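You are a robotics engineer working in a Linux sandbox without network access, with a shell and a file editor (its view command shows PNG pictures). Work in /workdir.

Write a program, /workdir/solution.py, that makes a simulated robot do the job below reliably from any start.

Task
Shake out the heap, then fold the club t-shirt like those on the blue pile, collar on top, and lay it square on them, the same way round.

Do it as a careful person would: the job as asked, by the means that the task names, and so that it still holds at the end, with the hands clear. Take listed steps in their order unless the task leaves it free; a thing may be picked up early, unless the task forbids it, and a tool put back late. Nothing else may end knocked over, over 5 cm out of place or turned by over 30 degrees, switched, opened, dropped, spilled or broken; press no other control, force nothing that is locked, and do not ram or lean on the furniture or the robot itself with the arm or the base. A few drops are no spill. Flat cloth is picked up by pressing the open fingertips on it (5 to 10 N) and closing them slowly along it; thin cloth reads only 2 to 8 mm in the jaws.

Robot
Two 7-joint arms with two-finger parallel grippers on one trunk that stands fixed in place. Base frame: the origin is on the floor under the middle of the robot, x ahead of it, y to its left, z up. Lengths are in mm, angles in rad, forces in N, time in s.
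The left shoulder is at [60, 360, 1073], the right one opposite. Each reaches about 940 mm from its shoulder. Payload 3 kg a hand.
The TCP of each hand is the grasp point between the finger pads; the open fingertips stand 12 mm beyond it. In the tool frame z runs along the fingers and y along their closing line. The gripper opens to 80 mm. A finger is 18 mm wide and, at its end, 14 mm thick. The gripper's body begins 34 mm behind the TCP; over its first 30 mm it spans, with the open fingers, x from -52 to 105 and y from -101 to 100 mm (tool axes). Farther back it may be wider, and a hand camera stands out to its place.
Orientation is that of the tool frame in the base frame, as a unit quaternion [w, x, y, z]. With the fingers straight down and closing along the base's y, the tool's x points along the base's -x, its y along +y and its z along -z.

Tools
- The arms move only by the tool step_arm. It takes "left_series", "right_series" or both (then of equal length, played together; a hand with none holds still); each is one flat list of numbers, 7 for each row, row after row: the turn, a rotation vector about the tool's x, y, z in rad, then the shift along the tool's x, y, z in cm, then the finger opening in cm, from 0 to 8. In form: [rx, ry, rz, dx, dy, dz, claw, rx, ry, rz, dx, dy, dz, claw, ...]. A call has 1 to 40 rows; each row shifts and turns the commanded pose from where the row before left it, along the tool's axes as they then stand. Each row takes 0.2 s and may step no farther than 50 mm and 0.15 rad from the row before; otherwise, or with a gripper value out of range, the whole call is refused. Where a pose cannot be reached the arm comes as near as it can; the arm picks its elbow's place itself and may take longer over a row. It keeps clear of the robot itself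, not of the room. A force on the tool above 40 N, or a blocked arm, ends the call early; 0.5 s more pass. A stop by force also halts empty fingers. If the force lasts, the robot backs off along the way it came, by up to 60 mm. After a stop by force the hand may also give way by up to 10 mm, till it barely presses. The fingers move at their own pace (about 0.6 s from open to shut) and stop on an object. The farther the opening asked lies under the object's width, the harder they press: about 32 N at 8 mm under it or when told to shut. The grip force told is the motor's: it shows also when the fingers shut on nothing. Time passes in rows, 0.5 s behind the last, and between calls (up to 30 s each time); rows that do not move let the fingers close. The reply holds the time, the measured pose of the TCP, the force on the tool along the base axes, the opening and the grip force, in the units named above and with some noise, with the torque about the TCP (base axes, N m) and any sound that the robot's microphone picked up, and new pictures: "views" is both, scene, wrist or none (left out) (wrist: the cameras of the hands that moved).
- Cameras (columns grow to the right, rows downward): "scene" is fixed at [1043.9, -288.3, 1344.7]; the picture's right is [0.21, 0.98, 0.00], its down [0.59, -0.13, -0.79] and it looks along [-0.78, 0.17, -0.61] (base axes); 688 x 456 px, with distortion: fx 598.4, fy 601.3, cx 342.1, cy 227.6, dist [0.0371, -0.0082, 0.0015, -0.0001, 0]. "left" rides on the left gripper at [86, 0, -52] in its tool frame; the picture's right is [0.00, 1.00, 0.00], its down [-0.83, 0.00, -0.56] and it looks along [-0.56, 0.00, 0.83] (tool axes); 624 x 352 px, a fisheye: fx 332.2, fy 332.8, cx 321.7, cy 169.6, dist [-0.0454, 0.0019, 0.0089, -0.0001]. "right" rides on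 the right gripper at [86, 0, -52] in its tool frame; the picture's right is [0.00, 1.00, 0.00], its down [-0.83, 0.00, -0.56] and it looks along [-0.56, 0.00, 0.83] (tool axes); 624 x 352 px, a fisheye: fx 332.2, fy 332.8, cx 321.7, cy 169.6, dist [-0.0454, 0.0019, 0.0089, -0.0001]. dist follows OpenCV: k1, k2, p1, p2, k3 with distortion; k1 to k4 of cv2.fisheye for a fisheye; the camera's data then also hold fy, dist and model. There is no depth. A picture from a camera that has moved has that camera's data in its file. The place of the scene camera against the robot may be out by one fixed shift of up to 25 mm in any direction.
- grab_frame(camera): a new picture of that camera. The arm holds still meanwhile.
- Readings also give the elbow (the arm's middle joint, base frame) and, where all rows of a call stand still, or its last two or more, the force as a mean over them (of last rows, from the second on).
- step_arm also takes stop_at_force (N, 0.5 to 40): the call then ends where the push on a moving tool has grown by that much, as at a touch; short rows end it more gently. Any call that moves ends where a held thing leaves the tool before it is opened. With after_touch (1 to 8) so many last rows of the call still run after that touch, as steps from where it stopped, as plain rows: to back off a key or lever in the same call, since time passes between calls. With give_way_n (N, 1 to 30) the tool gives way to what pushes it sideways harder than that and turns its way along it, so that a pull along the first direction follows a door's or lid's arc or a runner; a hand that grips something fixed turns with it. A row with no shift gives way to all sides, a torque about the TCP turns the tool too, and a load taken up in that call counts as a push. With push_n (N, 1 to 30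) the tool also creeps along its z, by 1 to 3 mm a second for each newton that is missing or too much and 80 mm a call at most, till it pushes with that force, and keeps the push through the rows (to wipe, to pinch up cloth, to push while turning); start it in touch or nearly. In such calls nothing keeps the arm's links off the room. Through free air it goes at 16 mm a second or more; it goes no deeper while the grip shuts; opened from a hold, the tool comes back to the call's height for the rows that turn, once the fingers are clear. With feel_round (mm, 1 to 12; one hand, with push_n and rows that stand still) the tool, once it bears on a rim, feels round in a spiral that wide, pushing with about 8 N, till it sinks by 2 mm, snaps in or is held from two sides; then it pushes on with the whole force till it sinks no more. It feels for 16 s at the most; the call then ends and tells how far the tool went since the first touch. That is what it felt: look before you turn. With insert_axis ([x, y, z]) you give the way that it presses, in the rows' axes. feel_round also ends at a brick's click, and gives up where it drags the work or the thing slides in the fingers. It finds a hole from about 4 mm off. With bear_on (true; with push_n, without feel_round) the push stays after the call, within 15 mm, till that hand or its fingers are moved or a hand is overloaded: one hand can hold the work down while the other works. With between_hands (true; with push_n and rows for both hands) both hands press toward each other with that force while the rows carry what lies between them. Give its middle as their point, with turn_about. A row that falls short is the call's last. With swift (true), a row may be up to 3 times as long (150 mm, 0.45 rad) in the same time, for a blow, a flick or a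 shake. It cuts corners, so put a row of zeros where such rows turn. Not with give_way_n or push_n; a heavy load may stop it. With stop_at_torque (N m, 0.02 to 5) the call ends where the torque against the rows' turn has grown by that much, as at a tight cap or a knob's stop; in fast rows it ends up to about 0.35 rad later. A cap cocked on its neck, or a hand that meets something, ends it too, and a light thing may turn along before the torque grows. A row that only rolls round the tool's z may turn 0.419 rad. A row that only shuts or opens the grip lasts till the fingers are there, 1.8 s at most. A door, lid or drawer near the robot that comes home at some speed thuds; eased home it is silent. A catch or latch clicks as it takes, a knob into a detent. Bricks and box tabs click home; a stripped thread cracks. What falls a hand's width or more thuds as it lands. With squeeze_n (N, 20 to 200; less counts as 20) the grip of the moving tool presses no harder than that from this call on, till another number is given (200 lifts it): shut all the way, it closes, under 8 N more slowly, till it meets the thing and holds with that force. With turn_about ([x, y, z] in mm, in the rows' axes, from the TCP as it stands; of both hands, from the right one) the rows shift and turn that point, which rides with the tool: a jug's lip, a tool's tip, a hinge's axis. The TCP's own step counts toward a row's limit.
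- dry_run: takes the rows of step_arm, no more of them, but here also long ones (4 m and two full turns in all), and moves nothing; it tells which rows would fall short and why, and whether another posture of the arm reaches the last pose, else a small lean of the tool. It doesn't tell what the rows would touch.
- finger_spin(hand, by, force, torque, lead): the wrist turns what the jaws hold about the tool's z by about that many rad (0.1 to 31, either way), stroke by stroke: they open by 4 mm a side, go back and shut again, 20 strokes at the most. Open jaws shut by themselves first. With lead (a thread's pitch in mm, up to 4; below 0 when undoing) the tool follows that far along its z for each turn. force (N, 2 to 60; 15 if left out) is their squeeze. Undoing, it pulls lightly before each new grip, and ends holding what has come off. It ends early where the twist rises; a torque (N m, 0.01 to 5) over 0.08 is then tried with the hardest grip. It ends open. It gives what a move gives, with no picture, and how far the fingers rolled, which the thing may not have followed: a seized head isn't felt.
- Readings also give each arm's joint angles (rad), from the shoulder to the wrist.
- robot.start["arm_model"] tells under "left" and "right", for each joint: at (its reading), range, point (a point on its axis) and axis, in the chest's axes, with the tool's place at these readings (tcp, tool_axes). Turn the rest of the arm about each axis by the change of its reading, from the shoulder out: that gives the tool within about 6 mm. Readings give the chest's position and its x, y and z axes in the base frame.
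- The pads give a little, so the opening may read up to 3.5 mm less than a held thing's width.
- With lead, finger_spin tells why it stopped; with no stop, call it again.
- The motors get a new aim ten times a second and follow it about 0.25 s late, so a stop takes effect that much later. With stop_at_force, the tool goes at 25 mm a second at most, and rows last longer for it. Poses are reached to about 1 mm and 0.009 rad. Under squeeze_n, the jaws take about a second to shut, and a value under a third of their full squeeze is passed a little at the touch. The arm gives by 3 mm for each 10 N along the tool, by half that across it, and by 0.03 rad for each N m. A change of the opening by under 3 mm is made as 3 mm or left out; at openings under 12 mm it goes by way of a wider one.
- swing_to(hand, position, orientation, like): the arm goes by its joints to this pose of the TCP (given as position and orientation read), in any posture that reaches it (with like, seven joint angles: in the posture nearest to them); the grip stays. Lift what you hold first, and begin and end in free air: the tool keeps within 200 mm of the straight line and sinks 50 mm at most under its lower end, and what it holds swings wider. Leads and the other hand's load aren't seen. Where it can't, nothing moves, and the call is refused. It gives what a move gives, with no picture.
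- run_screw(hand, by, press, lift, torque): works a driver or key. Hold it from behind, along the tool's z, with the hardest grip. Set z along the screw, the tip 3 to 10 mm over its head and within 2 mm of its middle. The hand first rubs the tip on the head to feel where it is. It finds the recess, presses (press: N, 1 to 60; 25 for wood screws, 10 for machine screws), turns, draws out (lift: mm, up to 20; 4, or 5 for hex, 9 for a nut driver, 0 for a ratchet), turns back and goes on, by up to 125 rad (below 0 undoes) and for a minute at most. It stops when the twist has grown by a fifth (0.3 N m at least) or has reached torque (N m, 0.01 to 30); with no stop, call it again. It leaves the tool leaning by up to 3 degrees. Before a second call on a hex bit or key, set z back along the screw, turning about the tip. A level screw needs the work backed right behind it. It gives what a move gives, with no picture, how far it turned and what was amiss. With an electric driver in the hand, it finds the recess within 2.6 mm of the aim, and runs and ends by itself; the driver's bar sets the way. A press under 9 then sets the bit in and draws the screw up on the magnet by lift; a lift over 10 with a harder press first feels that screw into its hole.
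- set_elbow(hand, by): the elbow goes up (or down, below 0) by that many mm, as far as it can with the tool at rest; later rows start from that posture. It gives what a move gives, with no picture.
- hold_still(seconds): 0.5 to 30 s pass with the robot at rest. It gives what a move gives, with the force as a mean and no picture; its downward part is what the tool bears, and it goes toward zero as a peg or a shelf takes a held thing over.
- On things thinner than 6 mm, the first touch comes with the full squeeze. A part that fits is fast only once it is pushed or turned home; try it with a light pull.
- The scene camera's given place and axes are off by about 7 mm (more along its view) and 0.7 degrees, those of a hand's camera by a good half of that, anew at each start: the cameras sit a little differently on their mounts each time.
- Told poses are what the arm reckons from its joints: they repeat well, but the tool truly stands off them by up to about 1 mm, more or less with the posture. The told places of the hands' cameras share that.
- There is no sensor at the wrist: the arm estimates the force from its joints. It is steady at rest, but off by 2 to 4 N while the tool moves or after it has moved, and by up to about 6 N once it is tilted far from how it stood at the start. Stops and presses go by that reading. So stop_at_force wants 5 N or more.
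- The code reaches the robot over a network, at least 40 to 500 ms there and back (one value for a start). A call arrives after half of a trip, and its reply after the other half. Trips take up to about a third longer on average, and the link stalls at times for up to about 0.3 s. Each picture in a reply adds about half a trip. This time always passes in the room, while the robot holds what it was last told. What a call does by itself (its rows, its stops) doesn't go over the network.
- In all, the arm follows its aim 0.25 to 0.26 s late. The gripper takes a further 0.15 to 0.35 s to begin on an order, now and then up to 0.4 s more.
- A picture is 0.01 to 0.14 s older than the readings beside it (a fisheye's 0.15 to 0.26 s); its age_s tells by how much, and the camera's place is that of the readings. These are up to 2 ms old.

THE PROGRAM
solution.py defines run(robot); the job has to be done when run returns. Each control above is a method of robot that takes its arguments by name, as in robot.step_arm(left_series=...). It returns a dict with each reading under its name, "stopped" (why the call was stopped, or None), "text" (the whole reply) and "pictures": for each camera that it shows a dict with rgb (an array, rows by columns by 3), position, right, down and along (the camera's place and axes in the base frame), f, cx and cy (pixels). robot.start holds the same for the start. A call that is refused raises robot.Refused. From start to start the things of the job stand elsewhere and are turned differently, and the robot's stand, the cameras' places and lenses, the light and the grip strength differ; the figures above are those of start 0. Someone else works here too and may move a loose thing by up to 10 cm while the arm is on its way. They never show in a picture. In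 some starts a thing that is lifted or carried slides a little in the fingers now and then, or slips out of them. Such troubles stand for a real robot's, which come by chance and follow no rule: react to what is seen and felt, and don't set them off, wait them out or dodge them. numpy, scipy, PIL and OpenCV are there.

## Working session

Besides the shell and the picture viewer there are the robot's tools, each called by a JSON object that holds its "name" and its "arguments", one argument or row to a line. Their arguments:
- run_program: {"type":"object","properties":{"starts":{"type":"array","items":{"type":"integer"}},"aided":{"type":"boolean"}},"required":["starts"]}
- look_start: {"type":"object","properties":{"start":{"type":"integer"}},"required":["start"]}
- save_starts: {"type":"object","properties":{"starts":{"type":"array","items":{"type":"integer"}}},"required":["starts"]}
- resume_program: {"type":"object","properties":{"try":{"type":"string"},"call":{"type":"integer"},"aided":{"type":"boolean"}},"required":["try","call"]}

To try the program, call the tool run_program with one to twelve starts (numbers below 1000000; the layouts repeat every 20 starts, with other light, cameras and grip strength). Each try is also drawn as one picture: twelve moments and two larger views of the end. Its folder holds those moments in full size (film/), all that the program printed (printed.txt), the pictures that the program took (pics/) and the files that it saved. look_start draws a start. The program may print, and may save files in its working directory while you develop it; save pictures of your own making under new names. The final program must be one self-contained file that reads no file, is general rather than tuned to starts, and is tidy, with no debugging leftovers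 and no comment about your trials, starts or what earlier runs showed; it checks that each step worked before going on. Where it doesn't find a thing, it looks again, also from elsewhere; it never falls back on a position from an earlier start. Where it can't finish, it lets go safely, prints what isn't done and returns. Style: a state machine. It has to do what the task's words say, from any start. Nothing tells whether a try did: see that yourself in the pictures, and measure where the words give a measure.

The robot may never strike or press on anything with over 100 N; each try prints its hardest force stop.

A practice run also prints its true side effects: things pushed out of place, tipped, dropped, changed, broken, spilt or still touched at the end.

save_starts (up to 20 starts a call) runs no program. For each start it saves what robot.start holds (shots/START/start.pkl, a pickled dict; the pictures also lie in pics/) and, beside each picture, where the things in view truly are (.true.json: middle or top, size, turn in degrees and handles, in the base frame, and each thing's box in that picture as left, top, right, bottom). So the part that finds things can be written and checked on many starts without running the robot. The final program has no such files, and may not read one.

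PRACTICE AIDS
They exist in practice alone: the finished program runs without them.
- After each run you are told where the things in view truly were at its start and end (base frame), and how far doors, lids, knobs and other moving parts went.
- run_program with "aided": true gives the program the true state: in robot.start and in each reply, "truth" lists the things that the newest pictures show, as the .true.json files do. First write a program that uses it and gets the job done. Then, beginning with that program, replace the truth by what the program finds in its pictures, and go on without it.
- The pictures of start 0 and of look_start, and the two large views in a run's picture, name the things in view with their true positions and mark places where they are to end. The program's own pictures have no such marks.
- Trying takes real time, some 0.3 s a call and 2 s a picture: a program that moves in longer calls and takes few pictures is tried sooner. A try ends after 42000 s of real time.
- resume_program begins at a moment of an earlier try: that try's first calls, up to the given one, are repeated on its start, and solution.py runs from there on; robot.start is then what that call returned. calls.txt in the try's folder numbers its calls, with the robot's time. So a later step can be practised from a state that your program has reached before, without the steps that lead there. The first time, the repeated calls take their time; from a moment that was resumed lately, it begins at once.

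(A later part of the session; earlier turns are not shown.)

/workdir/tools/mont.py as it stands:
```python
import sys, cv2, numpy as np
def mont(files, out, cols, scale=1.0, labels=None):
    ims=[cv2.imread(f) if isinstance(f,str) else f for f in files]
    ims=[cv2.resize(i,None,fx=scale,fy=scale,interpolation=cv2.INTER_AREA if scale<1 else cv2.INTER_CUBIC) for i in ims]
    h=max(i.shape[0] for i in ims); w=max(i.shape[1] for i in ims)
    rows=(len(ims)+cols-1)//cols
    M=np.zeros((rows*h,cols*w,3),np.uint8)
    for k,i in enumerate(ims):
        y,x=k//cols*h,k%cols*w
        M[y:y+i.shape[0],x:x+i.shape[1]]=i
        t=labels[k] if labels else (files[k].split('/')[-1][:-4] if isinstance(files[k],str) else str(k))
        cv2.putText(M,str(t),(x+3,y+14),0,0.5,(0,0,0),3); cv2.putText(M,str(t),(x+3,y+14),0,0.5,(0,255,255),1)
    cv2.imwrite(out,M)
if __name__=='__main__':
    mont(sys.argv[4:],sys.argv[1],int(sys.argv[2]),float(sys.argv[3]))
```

```bash
cd /workdir; cat f1.txt | tail -70; echo ------; cat f2.txt | tail -70; cat tools/tops.py; cat lab/lab.py; cat tools/ed.py
```

```text
 #45 look n15 200+1.1 l[509,-8,1213]e1 g80.0 
  own [[603,-40,741],[868,175,757],[526,68,741],[796,-343,745],[576,-219,746]] None
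 #46 pinch n15 205+2.2 l[549,2,774]e1 g3.1 r[790,-307,772]e0 g2.5 
 #47 swing_pai n12 208+1.0 l[639,146,1300]e1 g3.1 r[640,-226,1300]e0 g2.5 
 #48 stretch_o n6 211+2.0 l[639,195,1300]e35 g3.1 r[640,-275,1300]e35 g2.5 in row 4 (left hand): the force on the tool changed by as much
 #49 shake n10 214+1.0 l[640,184,1300]e1 g3.1 r[640,-266,1300]e1 g2.5 
== take_neighbour -> spread r172
 #51 look n45 226+2.7 l[550,70,1213]e0 g80.0 r[550,-190,1213]e1 g80.0 
  own [[547,-219,741],[579,133,741],[816,233,741],[824,-286,755],[735,-26,745]] None
  fit 0.74 [662. 239. -96.] 1 down share 0.69
 #52 pinch n18 232+2.4 l[815,200,774]e1 g2.5 r[809,-242,774]e0 g5.0 
 #53 swing_pai n11 235+1.1 l[640,140,1220]e0 g2.5 r[640,-300,1220]e0 g5.0 
 #54 shake n11 238+1.0 l[660,140,1229]e1 g2.5 r[660,-300,1269]e0 g5.0 
== spread -> spread r186
 #56 look n42 250+2.7 l[551,70,1212]e1 g80.0 r[549,-190,1212]e1 g80.0 
  own [[604,-309,741],[565,49,741],[904,168,748],[929,-313,741],[857,-103,760]] None
  fit 0.8 [ 584. -127.    6.] 0 down share 0.8
== spread -> hang_from_tip r195
 #57 pinch n21 257+3.0 l[585,34,774]e0 g2.0 r[400,-370,1120]e0 g80.0 
 #58 hang_from n14 261+1.1 l[631,-60,1370]e1 g2.0 
 #59 shake n9 264+1.0 l[630,-60,1370]e0 g2.0 
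 #60 hang_from n26 270+1.1 l[611,330,809]e1 g2.0 
== hang_from_tip -> stretch_ends r209
 #61 look n8 272+1.0 r[549,-130,1213]e0 g80.0 
  own [[496,56,741],[630,339,800],[743,79,741],[755,-145,763],[589,-99,742]] None
 #62 pinch n17 278+2.2 l[611,330,810]e1 g2.0 r[704,-142,774]e1 g3.4 
 #63 swing_pai n9 281+1.0 l[640,201,1140]e0 g2.0 r[640,-261,1140]e0 g3.4 
 #64 stretch_o n5 284+2.2 l[640,250,1140]e20 g2.0 r[640,-310,1140]e20 g3.4 in row 4 (right hand): the force on the tool changed by as muc
 #65 shake n10 287+1.0 l[640,240,1140]e1 g2.0 r[640,-300,1140]e1 g3.4 
 #66 stretch_e n23 293+1.7 l[790,240,772]e0 g2.0 r[789,-301,863]e1 g40.0 
== stretch_ends -> take_neighbour r242
 #67 look n13 297+1.0 r[508,-59,1213]e1 g80.0 
  own [[595,-19,746],[808,241,757],[504,94,741],[901,-223,749],[634,-168,741]] None
 #68 pinch n15 302+2.2 l[790,240,772]e0 g2.0 r[523,81,775]e1 g2.2 
 #69 swing_pai n14 306+1.0 l[640,105,1300]e0 g2.0 r[640,-185,1301]e1 g2.2 
 #70 stretch_o n9 310+2.1 l[640,171,1300]e59 g2.0 r[640,-252,1300]e58 g2.2 in row 6 (left hand): the force on the tool changed by as much
 #71 shake n10 313+1.0 l[640,161,1300]e1 g2.0 r[640,-241,1301]e1 g2.2 
== take_neighbour -> spread r271
 #73 look n42 324+2.7 l[549,71,1213]e1 g80.0 r[549,-189,1213]e1 g80.0 
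  own [[675,238,741],[948,118,763],[1015,-205,741],[518,-91,756],[728,-254,743]] None
  fit 0.91 [847. 199. 255.] 0 down share 0.92
 #74 pinch n16 330+2.4 l[690,219,774]e0 g2.8 r[545,-81,774]e1 g3.7 
 #75 swing_pai n10 333+1.1 l[640,140,1220]e1 g2.8 r[640,-188,1221]e1 g3.7 
real 290 {'t': 333, 'awake': 262, 'lo': [127.0, -616.0], 'hi': [-14.0, -398.0], 'z': [-52.0, 447.0], 'neck': [90.0, -720.0], 'board': [-22.0, 244.0, -16.0]}
Traceback (most recent call last):
  File "/workdir/sim/run.py", line 9, in <module>
    try: load(sys.argv[1]).run(r)
         ~~~~~~~~~~~~~~~~~~~~~^^^
  File "/workdir/dev.py", line 947, in run
    Job(robot).run()
    ~~~~~~~~~~~~~~^^
  File "/workdir/dev.py", line 935, in run
    following = state()
  File "/workdir/dev.py", line 970, in g
    r = f(self, *a, **k); L = self.arms.reply if cls is Job else None
  File "/workdir/dev.py", line 785, in spread
    self.lay_by_side(pose, *hold)
    ~~~~~~~~~~~~~~~~^^^^^^^^^^^^^
  File "/workdir/dev.py", line 827, in lay_by_side
    self.swing_pair(V(640, sum(ys.values()) / 2, TABLE + 480), 90, span)
    ~~~~~~~~~~~~~~~^^^^^^^^^^^^^^^^^^^^^^^^^^^^^^^^^^^^^^^^^^^^^^^^^^^^^
  File "/workdir/dev.py", line 645, in swing_pair
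    self.carry(HANDS)
    ~~~~~~~~~~^^^^^^^
  File "/workdir/dev.py", line 578, in carry
    ran = self.arms.play(**options)
  File "/workdir/dev.py", line 963, in _noisy_play
    if L['t'] > _LIMIT + _noisy_play.t0: raise SystemError('practice limit')
                                         ^^^^^^^^^^^^^^^^^^^^^^^^^^^^^^^^^^^
SystemError: practice limit
------
 #50 swing_pai n10 213+0.8 l[640,140,1220]e1 g2.2 r[639,-183,1220]e2 g2.0 
 #51 shake n12 216+0.7 l[660,140,1230]e0 g2.2 r[660,-184,1312]e1 g2.0 
 #53 fold_over n42 226+1.7 l[509,140,772]e0 g2.2 r[580,-184,772]e1 g2.0 
== spread -> spread r184
 #54 look n12 230+1.3 l[550,69,1213]e1 g80.0 r[549,-190,1212]e0 g80.0 
  own [[562,165,763],[737,187,741],[789,-175,773],[610,-187,752],[580,-282,741]] None
  fit 0.89 [577. 184. -90.] 1 down share 0.69
  ready False [29.  9. 10.  7.  7.]
 #55 pinch n16 235+2.0 l[711,167,774]e0 g2.8 r[784,-160,774]e1 g6.8 
 #56 swing_pai n10 238+0.8 l[641,140,1219]e1 g2.8 r[639,-189,1220]e1 g6.8 
 #57 shake n11 241+0.7 l[661,140,1230]e1 g2.8 r[660,-189,1294]e1 g6.8 
== spread -> spread r194
 #59 look n42 251+2.3 l[550,70,1213]e0 g80.0 r[549,-190,1212]e1 g80.0 
  own [[566,184,750],[922,155,741],[945,-203,770],[462,-161,750],[715,-289,741]] None
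  fit 0.93 [744. 175. 266.] 0 down share 0.93
 #60 pinch n15 256+1.9 l[581,164,774]e1 g2.2 r[485,-152,774]e1 g3.1 
 #61 swing_pai n10 259+0.8 l[640,140,1220]e1 g2.2 r[640,-182,1220]e1 g3.1 
 #62 shake n11 262+0.8 l[660,140,1230]e0 g2.2 r[660,-181,1306]e1 g3.1 
 #64 fold_over n41 272+1.7 l[512,139,772]e1 g2.2 r[577,-182,772]e0 g3.1 
== spread -> spread r220
 #65 look n12 276+1.3 l[550,70,1212]e1 g80.0 r[549,-189,1213]e1 g80.0 
  own [[584,176,762],[728,195,741],[796,-167,767],[657,-171,751],[578,-274,741]] None
  fit 0.82 [542. 189. -88.] 1 down share 0.64
  ready False [ 5.  9. 24. 46. 47.]
 #66 pinch n16 281+1.9 l[701,175,774]e0 g2.8 r[783,-152,774]e1 g5.6 
 #67 swing_pai n10 284+0.8 l[640,140,1220]e0 g2.8 r[640,-190,1220]e1 g5.6 
 #68 shake n11 287+0.8 l[661,140,1230]e1 g2.8 r[660,-189,1299]e1 g5.6 
== spread -> spread r233
 #70 look n42 297+2.2 l[550,70,1212]e1 g80.0 r[549,-189,1212]e1 g80.0 
  own [[598,159,741],[956,132,741],[988,-222,763],[503,-193,753],[760,-309,741]] None
  fit 0.92 [774. 155. 268.] 0 down share 0.93
 #71 pinch n15 302+2.0 l[615,137,773]e1 g2.2 r[526,-183,773]e1 g3.4 
 #72 swing_pai n10 305+0.8 l[640,140,1220]e1 g2.2 r[640,-184,1220]e0 g3.4 
 #73 shake n11 308+0.8 l[661,140,1229]e1 g2.2 r[660,-183,1307]e1 g3.4 
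 #75 fold_over n41 318+1.6 l[509,140,772]e1 g2.2 r[576,-183,771]e1 g3.4 
== spread -> spread r263
 #76 look n12 322+1.3 l[549,70,1212]e0 g80.0 r[549,-190,1212]e1 g80.0 
  own [[569,175,758],[735,189,741],[789,-174,770],[646,-169,756],[579,-280,741]] None
  fit 0.84 [548. 182. -88.] 1 down share 0.65
  ready False [ 4.  7. 26. 40. 40.]
 #77 pinch n16 327+2.0 l[708,168,774]e1 g2.8 r[779,-157,774]e1 g5.0 
 #78 swing_pai n10 330+0.8 l[640,140,1219]e1 g2.8 r[640,-186,1220]e0 g5.0 
 #79 shake n11 332+0.7 l[660,140,1230]e0 g2.8 r[659,-186,1292]e1 g5.0 
real 277 {'t': 333, 'awake': 253, 'lo': [112.0, -641.0], 'hi': [107.0, -408.0], 'z': [97.0, 519.0], 'neck': [107.0, -748.0], 'board': [-33.0, 249.0, 11.0]}
Traceback (most recent call last):
  File "/workdir/sim/run.py", line 9, in <module>
    try: load(sys.argv[1]).run(r)
         ~~~~~~~~~~~~~~~~~~~~~^^^
  File "/workdir/dev.py", line 947, in run
    Job(robot).run()
    ~~~~~~~~~~~~~~^^
  File "/workdir/dev.py", line 935, in run
    following = state()
  File "/workdir/dev.py", line 970, in g
    r = f(self, *a, **k); L = self.arms.reply if cls is Job else None
  File "/workdir/dev.py", line 785, in spread
    self.lay_by_side(pose, *hold)
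    ~~~~~~~~~~~~~~~~^^^^^^^^^^^^^
  File "/workdir/dev.py", line 829, in lay_by_side
    self.shake(HANDS)
    ~~~~~~~~~~^^^^^^^
  File "/workdir/dev.py", line 629, in shake
    self.carry(hands, swift=True)
    ~~~~~~~~~~^^^^^^^^^^^^^^^^^^^
  File "/workdir/dev.py", line 578, in carry
    ran = self.arms.play(**options)
  File "/workdir/dev.py", line 963, in _noisy_play
    if L['t'] > _LIMIT + _noisy_play.t0: raise SystemError('practice limit')
                                         ^^^^^^^^^^^^^^^^^^^^^^^^^^^^^^^^^^^
SystemError: practice limit
import sys,glob,os; sys.path.insert(0,'/workdir/tools')
from geo import *; from mont import mont
def tops(run,s=2.0,x0=370,x1=1000,y0=-420,y1=340,z=743):
    out=[]; d=run+'/pics' if os.path.isdir(run+'/pics') else run
    for n in sorted({os.path.basename(f)[:3] for f in glob.glob(d+'/???_*.png')}):
        C=[load(f) for f in (f'{d}/{n}_left.png',f'{d}/{n}_right.png') if os.path.exists(f)]
        C=[c for c in C if abs(c['position'][2]-1280)<12 and abs(c['along'][2]+.92)<.02 and c['position'][1]<100]
        if not C: continue
        X,Y=np.meshgrid(np.arange(x1,x0,-s),np.arange(y1,y0,-s),indexing='ij'); acc=0; W=1e-9
        for c in C:
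            uv=project(c,np.stack([X,Y,np.full_like(X,z)],-1)); u,v=uv[...,0],uv[...,1]; a=np.abs(u-c['cx'])
            w=((u>1)&(u<622)&(v>1)&(v<350))*np.where((v>228)&(a>80)&(a<160+.9*(v-228)),1e-4,1)*np.exp(-a/25)*1e6
            acc=acc+ortho(c,z,x0,x1,y0,y1,s)*w[...,None]; W=W+w
        out.append((n,grid((acc/W[...,None]).astype(np.uint8),x1,y1,s)))
    return out
if __name__=='__main__':
    A=[a for a in sys.argv[1:] if '=' not in a]; K=dict(a.split('=') for a in sys.argv[1:] if '=' in a)
    T=[(r[-7:]+' '+t[0],t[1]) for r in A for t in tops(r,float(K.get('s',2.5))) if int(K.get('a',0))<=int(t[0])<=int(K.get('b',999))]
    mont([t[1] for t in T],'/workdir/view/a.png',int(K.get('c',5)),1,[t[0] for t in T])
import sys,time; sys.path[:0]=['/workdir/sim','/workdir/tools','/workdir']
import fake; from fake import Fake, quick, pickle, np, cv2
from mont import mont
import importlib.util
def load(path):
    sp=importlib.util.spec_from_file_location('sol',path); m=importlib.util.module_from_spec(sp); sp.loader.exec_module(m); return m
class Lab:
    def __init__(s,m,c=16.,h=17.,start=0,seed=0,board=(610,525,0),**kw):
        s.r=Fake(start,seed,None,h=h,c=c,seam=.6,comp=.12,**kw); s.c=s.r.c; s.m=m; s.ims=[]; s.names=[]
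        if board: s.r.board[:]=[board[0],board[1],np.radians(board[2])]
    def flat(s,centre,heading,up):
        s.c.flat(np.array(centre,float),heading,up); s.c.set_boxes([fake.TABLE])
        for i in range(30): s.c.block()
        return s.go()
    def go(s):
        s.r.begin(); s.job=s.m.Job(s.r); s.a=s.job.arms; return s.job,s.a
    def P(s,u,v):
        w=np.exp(-np.sum((s.c.UV-[v,u])**2,1)/200); A=np.c_[np.ones(len(w)),s.c.UV-[v,u]]
        return np.linalg.lstsq(A*w[:,None],s.c.X*w[:,None],rcond=None)[0][0]
    def shot(s,name,view='top',centre=None,scale=.55):
        im=quick(s.c,view,360,scale,None if centre is None else np.array(centre,float)); s.ims.append(im); s.names.append(f'{name} t{s.r.t:.0f}')
    def box(s,pose,size=(244,215),scale=.55):
        p=s.m.to_table(np.array(pose,float),s.m.rectangle(size))-pose[:2]; cv2.polylines(s.ims[-1],[np.int32(180-p[:,::-1]*scale)],True,(0,0,255),1)
    def save(s,f,cols=6): mont(s.ims,f,cols,1,s.names)
    def autosave(s,f,cols=7):
        import atexit; atexit.register(lambda:(s.shot('end'),s.save(f,cols)))
def join(files,out='/workdir/view/a.png',k=.7):
    I=[cv2.imread(f) for f in files]; w=max(i.shape[1] for i in I); cv2.imwrite(out,np.concatenate([np.pad(i,((0,0),(0,w-i.shape[1]),(0,0))) for i in I])); cv2.imwrite(out,cv2.resize(cv2.imread(out),None,fx=k,fy=k,interpolation=cv2.INTER_AREA))
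def edit(path,*pairs):
    s=open(path).read()
    for a,b in zip(pairs[::2],pairs[1::2]):
        assert s.count(a)==1,(s.count(a),a[:80])
        s=s.replace(a,b)
    open(path,'w').write(s)
def swap(path,name,new,indent='    '):
    """replace the def called name"""
    import re
    s=open(path).read(); m=re.search(rf'^{indent}def {name}\(.*?(?=^{indent}def |^{indent}# ----|^\S|\Z)' if indent else rf'^def {name}\(.*?\n(?=\n\n\S|\Z)',s,re.S|re.M); assert m,name
    tail=len(m.group(0))-len(m.group(0).rstrip('\n'))
    open(path,'w').write(s[:m.start()]+(new.strip('\n')+'\n'*tail if new else '')+s[m.end():])
```

```bash
cd /workdir; python3 tools/tops.py fruns/18_1 fruns/11_2 a=14 s=3.3 c=6; python3 -c "
import cv2; print(cv2.imread('view/a.png').shape)"; cat sim/run.py; wc -l sim/*.py
```

```text
(955, 1386, 3)
import sys,time,importlib.util; sys.path.insert(0,'/workdir/sim')
from fake import *
def load(path):
    sp=importlib.util.spec_from_file_location('sol',path); m=importlib.util.module_from_spec(sp); sp.loader.exec_module(m); return m
CL=dict(h=16.,c=12.,seam=.6,comp=.12)
if __name__=='__main__':
    st=int(sys.argv[2]); seed=int(sys.argv[3]) if len(sys.argv)>3 else st; out=f'/workdir/fruns/{st}_{seed}'; os.system(f'rm -rf {out}')
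    CL['c']=(13.,16.,19.)[seed%3]; CL['h']=17.; r=Fake(st,seed,out,**CL); r.heap(seed); t=time.time()
    try: load(sys.argv[1]).run(r)
    finally: print('real',round(time.time()-t),r.score()); r.save_film(out+'/film.png'); pickle.dump((r.snap,r.film),open(out+'/snap.pkl','wb'))
  234 sim/cloth.py
  208 sim/fake.py
  197 sim/jit.py
   34 sim/kin.py
   10 sim/run.py
  683 total
```

View /workdir/view/a.png

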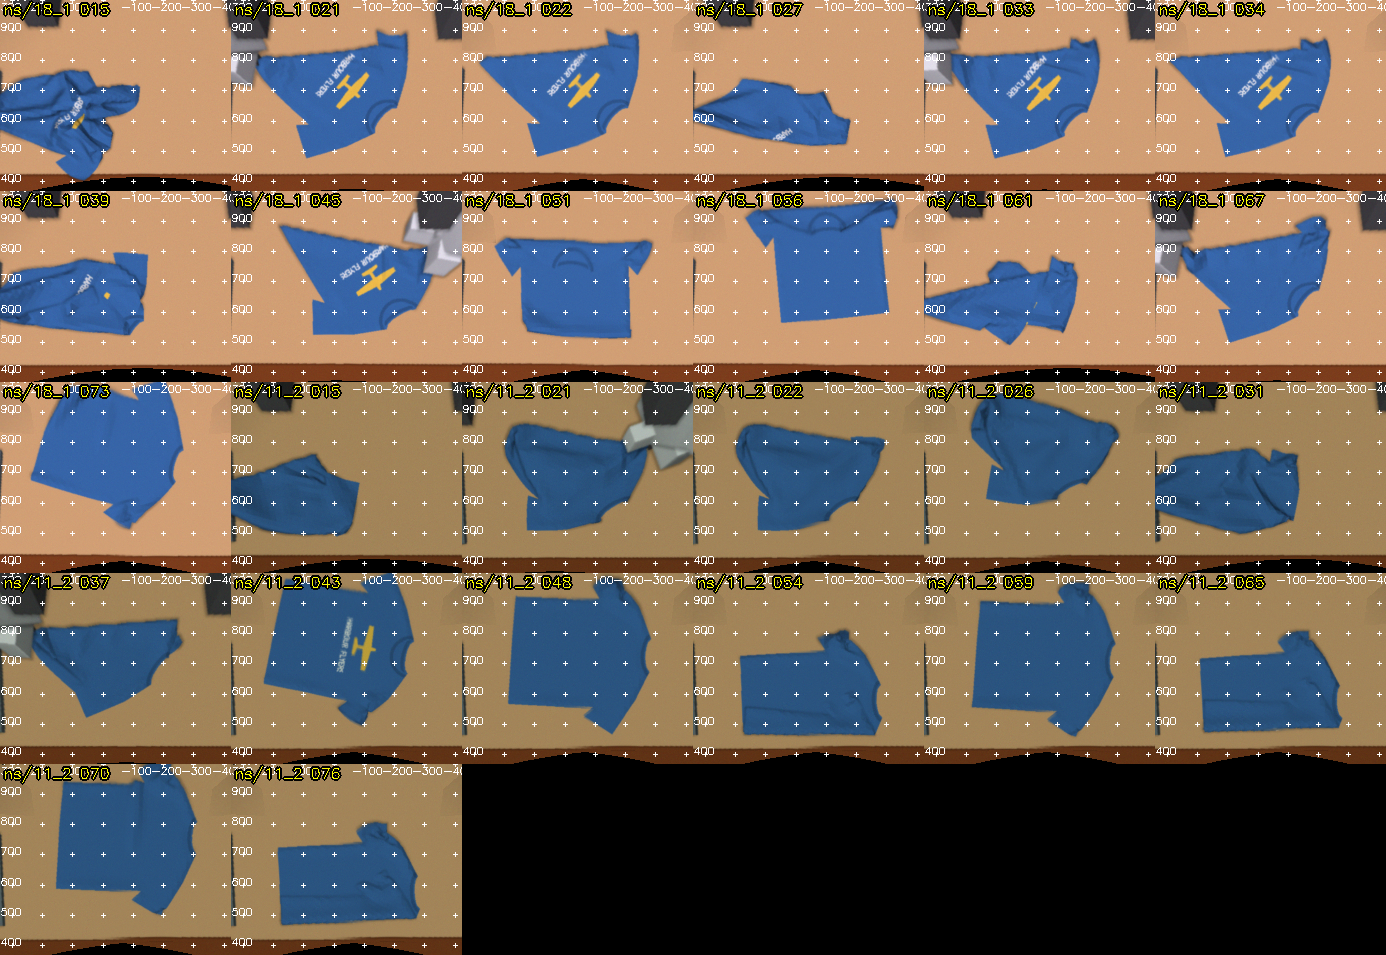

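```bash
cd /workdir; cat sim/fake.py
```

```text
"""Stand-in for the simulated robot, on my own cloth model."""
import numpy as np, cv2, pickle, json, os, sys, collections
sys.path.insert(0,'/workdir/tools')
from scipy.spatial.transform import Rotation as Rot
from cloth import *; from kin import *; from geo import project
HANDS=('left','right'); BL=0.012
CAM_P=np.array([86.,0,-52]); CAM_R=np.array([[0,1,0],[-.8273,0,-.5617],[-.5617,0,.8273]]).T
def Rz(a): return rodr(np.array([0,0,1.]),a)
def texture(P):
    top=P['neck'][1]; T=np.zeros((2,560,700,3),np.uint8); T[:]=(50,92,146); px=lambda L:np.int32([(350+a,top-b) for a,b in L]); f=T[0]
    for L in([(-75,142),(0,135),(75,142),(75,156),(0,163),(-75,156)],[(-4,120),(4,120),(7,140),(4,190),(-4,190),(-7,140)],[(-28,188),(0,182),(28,188),(28,197),(-28,197)]): cv2.fillPoly(f,[px(L)],(215,170,65))
    t=np.zeros((30,230),np.uint8); cv2.putText(t,'HARBOUR FLYERS',(2,24),0,.85,255,3); t=cv2.resize(t,(180,28))[::-1]; f[int(top)-238:int(top)-210,260:440][t>100]=(205,205,205)
    for k,d in((0,P['fd']),(1,P['bd'])): cv2.ellipse(T[k],(350,int(top)),(int(P['neck'][0]+11),int(d+11)),0,180,360,(42,76,120),10)
    return T
def boxmesh(c,R,hf,step=25):
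    V=[];T=[];n0=0
    for a in range(3):
        b,d=(a+1)%3,(a+2)%3; nb,nd=int(2*hf[b]/step)+2,int(2*hf[d]/step)+2
        for sg in(-1,1):
            G=np.zeros((nb,nd,3)); G[...,a]=sg*hf[a]; G[...,b]=np.linspace(-hf[b],hf[b],nb)[:,None]; G[...,d]=np.linspace(-hf[d],hf[d],nd)
            I=np.arange(nb*nd).reshape(nb,nd)+n0; n0+=nb*nd; V.append(G.reshape(-1,3))
            T+=[np.c_[I[:-1,:-1].ravel(),I[1:,:-1].ravel(),I[1:,1:].ravel()],np.c_[I[:-1,:-1].ravel(),I[1:,1:].ravel(),I[:-1,1:].ravel()]]
    return np.concatenate(V)@R.T+c,np.concatenate(T)
class Hand: pass
class Refused(Exception): pass
class Fake:
    Refused=Refused
    def __init__(s,start=0,seed=0,out=None,cloth=None,slip=0.,**kw):
        s.rng=np.random.default_rng(seed*100+start); s.c=cloth or Cloth(**kw); s.out=out; s.t=0.; s.calls=0; s.film=[]; s.warn=collections.OrderedDict(); s.slip=slip; s.awake_t=0; s.snap=[]
        d=s.d=pickle.load(open(f'/workdir/shots/{start%20}/start.pkl','rb')); s.tex=texture(s.c.pat); s.rays={}; s.calm=0; s.lat=s.rng.uniform(.05,.5); s.slide={}
        B=[t for c in('left','scene') for t in json.load(open(f'/workdir/shots/{start%20}/pics/000_{c}.true.json'))['things'] if t['name']=='folded club t-shirt' and t['centre'][2]>780][0]
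        s.board=np.array([B['centre'][0]-2.5,B['centre'][1]+.5,np.radians(B['yaw']+89)]); s.home=s.board.copy(); s.H={}; s.gain=s.rng.uniform(.75,1.2)*s.rng.uniform(.93,1.07,3)
        for h in HANDS:
            a=s.H[h]=Hand(); a.q=np.array(d[h+'_joint angles']); a.p,a.R=np.array(d[h+'_position']),np.diag([-1.,1,-1]); a.cmd=(a.p.copy(),a.R.copy()); a.aim=a.cmd
            a.hist=collections.deque([(a.p,a.R)]*31,31); a.gap=a.gcmd=80.; a.gh=collections.deque([80.]*42,42); a.held=None; a.F=np.zeros(3); a.press=0; a.bias=np.zeros(3); a.stack=0
            a.ce=(s.rng.normal(0,2.2,3),Rot.from_rotvec(s.rng.normal(0,.004,3)).as_matrix())
        if out: os.makedirs(out,exist_ok=True)
    def heap(s,seed,at=(630,-210)):
        c=s.c; f=f'/workdir/sim/heaps/{len(c.UV)}_{seed}.npy'; r=np.random.default_rng(seed); c.set_boxes([TABLE]); A=c.A
        if not os.path.exists(f):
            c.flat(np.array([800,100]),r.uniform(0,360),r.random()<.6); g=np.linalg.norm(c.UV-c.UV[r.integers(len(c.UV))]*[.7,.7]-[0,70],axis=1)<14; A.W[g]=0
            for i in range(200): A.KV[g,:3]=[0,0,.35*(i<130)]; c.block()
            while c.X[g,2].min()>860: A.KV[g,:3]=[.1*np.cos(i/15),.1*np.sin(i/15),-.3]; i+=1; c.block()
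            A.W[:]=1
            for i in range(130): c.block()
            os.makedirs(os.path.dirname(f),exist_ok=True); np.save(f,c.X)
        X=np.load(f); m=np.r_[X[:,:2].mean(0),0]; c.set((X-m)@Rz(s.rng.uniform(0,6.28)).T+np.r_[at,0]); s.begin()
    def begin(s): s.start=s.reply(('scene','left','right')); s.start['arm_model']=s.d['arm_model']
    def pile_boxes(s):
        R=Rz(s.board[2]); c=s.board[:2]
        return [(np.r_[c,747.5],R,np.array([150,130,7.5])),(np.r_[c,775],R,np.array([120,102,20.]))]
    def hand_boxes(s,a):
        g=a.gap/2+7
        return [(a.p+a.R@c,a.R,np.array(hf,float)) for c,hf in(([0,g,-11],[9,7,23]),([0,-g,-11],[9,7,23]),([0,0,-67],[30,100,33]),([68,0,-58],[36,22,22]),([0,0,-190],[45,45,90]))]
    def support(s,P):
        l=(P[:,:2]-s.board[:2])@Rz(s.board[2])[:2,:2]; z=np.where((P[:,0]>430)&(P[:,0]<1200)&(P[:,1]>-520)&(P[:,1]<730),740.,0)
        z=np.where((np.abs(l)<[144,124]).all(1),755,z); return np.where((np.abs(l)<[120,102]).all(1),795,z)
    def say(s,k,v=''):
        if k not in s.warn: s.warn[k]=f't={s.t:.1f} {v}'; print('   !!',k,s.warn[k])
    def tick(s):
        c=s.c; A=c.A; X=c.X; B=[TABLE,FLOOR]; near=False; b0=s.board.copy()
        for h,a in s.H.items():
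            a.hist.append(a.aim); a.gh.append(a.gcmd); old=s.hand_boxes(a); Hs=list(a.hist)[:21:4]
            p=np.mean([x[0] for x in Hs],0); U,_,Vt=np.linalg.svd(sum(x[1] for x in Hs)); R=U@Vt; g=a.gap/2+7; a.F=np.zeros(3); a.press=0
            if p[2]<900:
                tips=p+np.array([[x,y,12] for y in(g,-g) for x in(-9,9)])@R.T; sup=s.support(tips); mid=tips.reshape(2,2,3).mean(1)
                for k in range(2):
                    if a.held is None: a.stack=min(20,1.2*np.sum((np.linalg.norm(X[:,:2]-mid[k,:2],axis=1)<22)&(X[:,2]<mid[k,2]+30))/6.)
                    sup[2*k:2*k+2]+=a.stack if a.held is None else 1
                pen=(sup-tips[:,2]).max(); a.press=pen
                if pen>0: p=p+[0,0,pen]; a.F[2]=pen/.3
                if pen>12: s.say('pressed hard '+h,pen)
                body=p+np.array([[x,y,-34] for x in(-52,30) for y in(-100,0,100)]+[[105,-25,-34],[105,25,-34],[112,0,-70]])@R.T
                if (s.support(body)>body[:,2]).any(): s.say('hand body hits '+h,np.round(p))
                for t in tips:
                    if t[2]<754:
                        Rb=Rz(s.board[2])[:2,:2]; l=(t[:2]-s.board[:2])@Rb; q=np.array([150,130])-np.abs(l)
                        if q.min()>0:
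                            k=np.argmin(q); n=-np.sign(l[k])*Rb[:,k]; r=t[:2]-s.board[:2]; d=n*q[k]; key=(h,round(float((t-p)@R[:,1])),round(float((t-p)@R[:,0])))
                            if key in s.slide and s.slide[key][0]>s.t-.02: tg=Rb[:,1-k]; d=d+tg*np.clip(l[1-k]-s.slide[key][1][1-k],-.6*q[k],.6*q[k])
                            J=np.array([-r[1],r[0]]); f=np.linalg.solve(np.eye(2)+np.outer(J,J)/110**2,d); s.board+=np.r_[f,J@f/110**2]
                            s.slide[key]=(s.t,(t[:2]-s.board[:2])@Rz(s.board[2])[:2,:2])
            a.p,a.R=p,R; g0=a.gap; want=a.gh[0]; L=(X-p)@R
            if want<g0-.01 and a.held is None and a.gcmd<12 and g0>14:
                flat=a.press>-4 and p[2]<900; S=(np.abs(L[:,0])<12)&(np.abs(L[:,1])<g0/2+(11 if flat else 1))&(L[:,2]>-34)&(L[:,2]<(40 if flat else 13))&(A.W>0)
                if S.any(): a.held=np.where(S)[0]; a.L0=L[S]; a.g0=g0; a.flat=flat; A.W[S]=0; a.gmin=float(np.clip(S.sum()/(g0+20)*13,2,25)); a.grip=a.L0; a.opening=False
            floor=a.gmin if a.held is not None else 0; a.gap=max(g0+np.clip(want-g0,-1.6,1.6),floor)
            if a.held is not None:
                if a.gap>g0+.01 and a.gap>a.gmin+5 or s.slip and a.gap<=floor and s.rng.random()<s.slip*BL:
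                    if a.gap<=g0: print('   (slipped)',h,s.t)
                    A.W[a.held]=1; a.held=None; a.free_t=s.t
                else:
                    T=a.L0.copy(); k=min(1,(a.gap+5)/(a.g0+5)); f=a.g0/2+2; y=np.abs(T[:,1])
                    if a.flat:
                        k=max(k,.25); ridge=np.maximum(f-y,0)*np.sqrt(1-k*k); T[:,1]=np.sign(T[:,1])*(np.minimum(y,f)*k+np.maximum(y-f,0)); T[:,2]-=ridge
                    else: T[:,1]*=max(k,.3)
                    A.KV[a.held,:3]=(p+T@R.T-X[a.held])/12
                    m=np.isin(c.E,a.held); k=m[:,0]!=m[:,1]; e=c.E[k]; sg=np.where(m[k,0],1,-1)[:,None]; d=(X[e[:,1]]-X[e[:,0]])*sg; l=np.linalg.norm(d,axis=1)
                    a.F+=((np.maximum(l-c.EL[k],0)/l)[:,None]*d).sum(0)*.3; near=True
            if ((np.abs(L[:,0])<120)&(np.abs(L[:,1])<120)&(L[:,2]<40)).any():
                near=True
                for k,(o,n) in enumerate(zip(old,s.hand_boxes(a))):
                    if k>=2 or a.held is None and (p[2]>=900 or a.press<-25): B.append((o[0],n[1],n[2]+2,n[0]-o[0],.5))
        mv=np.r_[s.board[:2]-b0[:2],0]; B+=[(c0-mv,R,hf+1.1,mv,.7) for c0,R,hf in s.pile_boxes()]
        s.calm=0 if near or np.abs(mv).max()>0 and (np.linalg.norm(X[:,:2]-s.board[:2],axis=1)<200).any() else s.calm+1
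        if s.calm<60: c.set_boxes(B); c.block(); s.awake_t+=BL
        else: A.V[:]=0
        s.t+=BL
        if s.out and int(s.t/1.5)>=len(s.film): s.film.append(s.overview())
    def wait(s,t):
        for i in range(int(round(t/BL))): s.tick()
    def plan(s,kw):
        out={}
        for h in HANDS:
            if kw.get(h+'_series') is not None:
                p,R=s.H[h].cmd; q=s.H[h].q; out[h]=[]; rows=np.array(kw[h+'_series'],float).reshape(-1,7); k=3 if kw.get('swift') else 1
                if not 0<len(rows)<=40: raise Refused('rows')
                for r in rows:
                    if not kw.get('dry') and(np.linalg.norm(r[3:6])>5*k+1e-6 or np.linalg.norm(r[:3])>.15*k+1e-6 or not 0<=r[6]<=8): raise Refused(f'row too long {r}')
                    p=p+R@r[3:6]*10; R=R@Rot.from_rotvec(r[:3]).as_matrix(); q0=q; q,ep,er=ARMS[h].ik(q,p,R); got=(p,R) if ep<2 and er<.02 else ARMS[h].fk(q)[:2]
                    out[h].append((got,r[6]*10,q,(p,R),ep,er,np.abs(q-q0).max(),np.linalg.norm(r[3:6])*10))
        if len({len(v) for v in out.values()})!=1: raise Refused('lengths')
        return out
    def step_arm(s,**kw):
        P=s.plan(kw); s.wait(s.lat/2); stop=None; F0={h:s.H[h].F.copy() for h in P}; n=len(next(iter(P.values()))); sf=kw.get('stop_at_force'); off={h:np.zeros(3) for h in P}
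        if kw.get('push_n'):
            for i in range(250):
                for h in P:
                    a=s.H[h]; d=np.clip((kw['push_n']-a.F[2])*.03,-.2,.2)*a.R[:,2]; off[h]+=d; a.aim=(a.aim[0]+d,a.aim[1])
                s.tick()
                if all(abs(s.H[h].F[2]-kw['push_n'])<2 for h in P): break
        for k in range(n):
            m=int(max([17]+[P[h][k][6]/2.2/BL for h in P]+[P[h][k][7]/25/BL for h in P if sf])); A0={h:s.H[h].aim for h in P}; rv={}
            for h in P:
                got,g,q,cmd,ep,er,_,l=P[h][k]; a=s.H[h]; a.q=q; a.cmd=(got[0]+off[h],got[1]); rv[h]=Rot.from_matrix(A0[h][1].T@got[1]).as_rotvec()
                if l<.3 and abs(g-a.gcmd)>3 and np.abs(rv[h]).max()<.004: m=max(m,int((.5+abs(g-a.gap)/133)/BL))
                a.gcmd=g
                if ep>4 or er>.04: s.say(f'short {h} call {s.calls+1}',f'row {k} by {ep:.0f} mm {er:.2f} rad at {np.round(cmd[0])} q {np.round(q,2)}')
            cl=clearance(s.H['left'].q,s.H['right'].q)
            if cl<15: s.say(f'arms close call {s.calls+1}',f'row {k} {cl:.0f}')
            for h in P:
                b=ARMS[h].balls(s.H[h].q)
                if (b[:,1]-b[:,3]).min()<-560 or (b[:,1]+b[:,3]).max()>760: s.say(f'shelf {h} call {s.calls+1}',f'row {k}')
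            for j in range(1,m+1):
                for h in P: s.H[h].aim=(A0[h][0]+(P[h][k][0][0]+off[h]-A0[h][0])*j/m,A0[h][1]@rodr(rv[h]/(np.linalg.norm(rv[h])+1e-12),np.linalg.norm(rv[h])*j/m))
                s.tick()
                for h in P:
                    f=np.linalg.norm(s.H[h].F-F0[h])
                    if sf and f>sf: stop=f'stopped in row {k+1} ({h} hand): the force on the tool changed by as much as was asked'
                    if np.linalg.norm(s.H[h].F)>40: stop=f'stopped in row {k+1} ({h} hand): the force on the tool passed its limit'; s.say('force stop',h)
                if stop: break
            if stop:
                for h in P: a=s.H[h]; a.aim=a.cmd=(a.p.copy(),a.R.copy())
                break
        s.wait(.5); v=kw.get('views'); r=s.reply((['scene'] if v in('scene','both') else [])+(list(P) if v in('wrist','both') else [])); r['stopped']=stop; return r
    def dry_run(s,**kw):
        P=s.plan(dict(kw,dry=True)); return {'text':str({h:[k for k,r in enumerate(v) if r[4]>3] for h,v in P.items()})}
    def grab_frame(s,camera): s.wait(s.lat/2); return s.reply([camera])
    def hold_still(s,seconds): s.wait(seconds+s.lat/2); return s.reply([])
    def reply(s,cams):
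        r={'stopped':None,'text':'','t':round(s.t,1),'pictures':{}}; s.calls+=s.t>0
        for h,a in s.H.items():
            q=Rot.from_matrix(a.R).as_quat(); r.update({h+'_position':np.round(a.p+s.rng.normal(0,.3,3),1).tolist(),h+'_orientation':np.round(q[[3,0,1,2]],3).tolist(),h+'_contact_force':np.round(a.F+s.rng.normal(0,1.5,3),1).tolist(),h+'_finger_gap':round(a.gap,1),h+'_grip_force':30. if a.gcmd<a.gap-1 or a.gcmd==0 else 0.,h+'_joint angles':np.round(a.q,3).tolist()})
        for k in cams:
            cam=dict(s.d['pictures'][k]); true=dict(cam)
            if k!='scene':
                a=s.H[k]
                for D,p,R in((cam,a.p+a.R@CAM_P,a.R@CAM_R),(true,a.p+a.R@(CAM_P+a.ce[0]),a.R@CAM_R@a.ce[1])): D.update(position=p,right=R[:,0],down=R[:,1],along=R[:,2])
            cam['rgb']=s.render(true,k); r['pictures'][k]=cam
            if s.out: cv2.imwrite(f'{s.out}/{s.calls:03d}_{k}.png',cam['rgb'][...,::-1]); json.dump({a:(b.tolist() if isinstance(b,np.ndarray) else b) for a,b in cam.items() if a!='rgb'},open(f'{s.out}/{s.calls:03d}_{k}.json','w'))
        X=s.c.X; K=s.c.key; f=lambda v:np.round(v).tolist()
        r['truth']=[{'name':'club t-shirt','centre':f(X.mean(0)),'top_z':f(X[:,2].max()),'own_corners':[f(X[K[k]]) for k in('hem-','hem+','tip+','tip-')],'neck':f((X[K['neck+']]+X[K['neck-']])/2)},{'name':'shirt board','centre':f(np.r_[s.board[:2],747]),'yaw':float(np.degrees(s.board[2])-90)}]
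        s.snap.append(X.astype(np.float32))
        if s.t>0: s.wait(s.lat/2*(1+len(cams)))
        return r
    def render(s,cam,name,size=None):
        ht,wd=size or cam['rgb'].shape[:2]; c=s.c; A=c.A; X=c.X; V=[X]; T=[c.T]; col=[np.zeros((len(c.T),3))]; n=len(X); eye=np.asarray(cam['position']); pb=s.pile_boxes()
        M=[(pb[0],(95,103,108)),((pb[1][0],pb[1][1],pb[1][2]),(-1,0,0))]
        for h,a in s.H.items():
            hb=s.hand_boxes(a); M+=[(b,(70,68,70)) for b in hb[:2]]+[((a.p+a.R@[0,sg*(a.gap/2+20),-28],a.R,np.array([9,12,12.])),(190,190,195)) for sg in(-1,1)]
            if h!=name:
                M+=[(b,(205,203,205)) for b in hb[2:]]; P=ARMS[h].fk(a.q)[2]
                for u,v in((P[0],P[2]),(P[3],P[4]),(P[4],P[6])):
                    z=(v-u)/np.linalg.norm(v-u); x=np.cross(z,[.1,.2,.97]); x/=np.linalg.norm(x); M.append((((u+v)/2,np.c_[x,np.cross(z,x),z],np.array([48,48,np.linalg.norm(v-u)/2+45])),(215,213,215)))
        for b,k in M: v,t=boxmesh(*b); V.append(v); T.append(t+n); n+=len(v); col.append(np.tile(k,(len(t),1)))
        V,T,col=map(np.concatenate,(V,T,col)); A.RP[:n,:2]=project(cam,V); A.RP[:n,2]=np.linalg.norm(V-eye,axis=1); A.RT3[:T.size]=T.ravel(); Z=A.ZB[:ht*wd]; Z[:]=[0,0,1e9,-1]; c.raster(len(T),wd,ht)
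        if name not in s.rays:
            u,v=np.meshgrid((np.arange(wd)-cam['cx'])/cam['f'],(np.arange(ht)-cam['cy'])/cam['fy']); r=np.hypot(u,v)+1e-9; k=cam['dist']; th=r.copy()
            for i in range(6): th=r/(1+k[0]*th**2+k[1]*th**4+(k[2]*th**6+k[3]*th**8 if cam['model']=='fisheye' else 0))
            if cam['model']!='fisheye': th=np.arctan(th)
            s.rays[name]=np.stack([u/r*np.sin(th),v/r*np.sin(th),np.cos(th)],-1).reshape(-1,3)
        D=s.rays[name]@np.array([cam['right'],cam['down'],cam['along']]); d=(740-eye[2])/np.minimum(D[:,2],-1e-6); P=eye+D*d[:,None]; on=(P[:,0]>430)&(P[:,0]<1200)&(P[:,1]>-520)&(P[:,1]<730)
        im=np.where(on[:,None],[185.,142,100],np.where(D[:,2:]<-.4,[110.,55,25],[85,88,95])); k=np.where((Z[:,3]>=0)&((Z[:,2]<d)|~on))[0]; t=Z[k,3].astype(int); w=np.c_[1-Z[k,0]-Z[k,1],Z[k,:2]]
        N=np.cross(V[T[:,1]]-V[T[:,0]],V[T[:,2]]-V[T[:,0]]); N/=np.linalg.norm(N,axis=1)[:,None]+1e-9; n=N[t]; rgb=col[t].astype(float); cl=t<len(c.T); inside=(n*D[k]).sum(1)>0; n[inside]*=-1
        uv=(c.UV[c.T[t[cl]]]*w[cl,:,None]).sum(1); rgb[cl]=s.tex[((c.TP[t[cl]]<0)|inside[cl]).astype(int),np.clip(uv[:,1],0,559).astype(int),(uv[:,0]+350).astype(int)]
        m=rgb[:,0]<0; l=((V[T[t[m]]]*w[m,:,None]).sum(1)-pb[1][0])@pb[1][1]; rgb[m]=s.tex[0,(l[:,0]+c.pat['neck'][1]-122).astype(int),(350-l[:,1]).astype(int)]
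        im[k]=rgb*(.62+.4*np.clip(n@[-.3,.3,.9],-.5,1))[:,None]; dep=np.minimum(np.where(on,d,3000),Z[:,2]).reshape(ht,wd).astype(np.float32); dep=np.minimum(dep,3000)
        ao=1-.4*np.clip(cv2.GaussianBlur(np.clip(dep-cv2.erode(dep,np.ones((5,5)))-6,0,15),(0,0),1.5)/15,0,1); im=cv2.GaussianBlur((im.reshape(ht,wd,3)*ao[...,None]*s.gain).astype(np.float32),(0,0),.9)
        return np.clip(im+s.rng.normal(0,2.5,im.shape),0,255).astype(np.uint8)
    def overview(s):
        e=np.array([1500,0,1750.]); a=np.array([620,0,900.])-e; a/=np.linalg.norm(a); r=np.array([0,1.,0])
        im=s.render(dict(position=e,along=a,right=r,down=np.cross(a,r),f=330,fy=330,cx=160,cy=130,dist=[0]*5,model='radial'),'over',(260,320))[...,::-1].copy(); return im
    def score(s):
        X=s.c.X; l=(X[:,:2]-s.board[:2])@Rz(s.board[2])[:2,:2]; K=s.c.key; d=s.board-s.home
        return dict(t=round(s.t),awake=round(s.awake_t),lo=np.round(l.min(0)+[122,107.5]).tolist(),hi=np.round(l.max(0)-[122,107.5]).tolist(),z=np.round([X[:,2].min()-795,X[:,2].max()-795]).tolist(),neck=np.round((l[K['neck+']]+l[K['neck-']])/2).tolist(),board=np.round([d[0],d[1],np.degrees(d[2])]).tolist())
    def save_film(s,path,cols=8,a=0,b=None,n=40):
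        from mont import mont
        I=list(range(len(s.film)))[int(a/1.5):None if b is None else int(b/1.5)]; I=I[::(len(I)+n-1)//n]; mont([s.film[i] for i in I],path,cols,.75,[f'{i*1.5:.0f}' for i in I])
```

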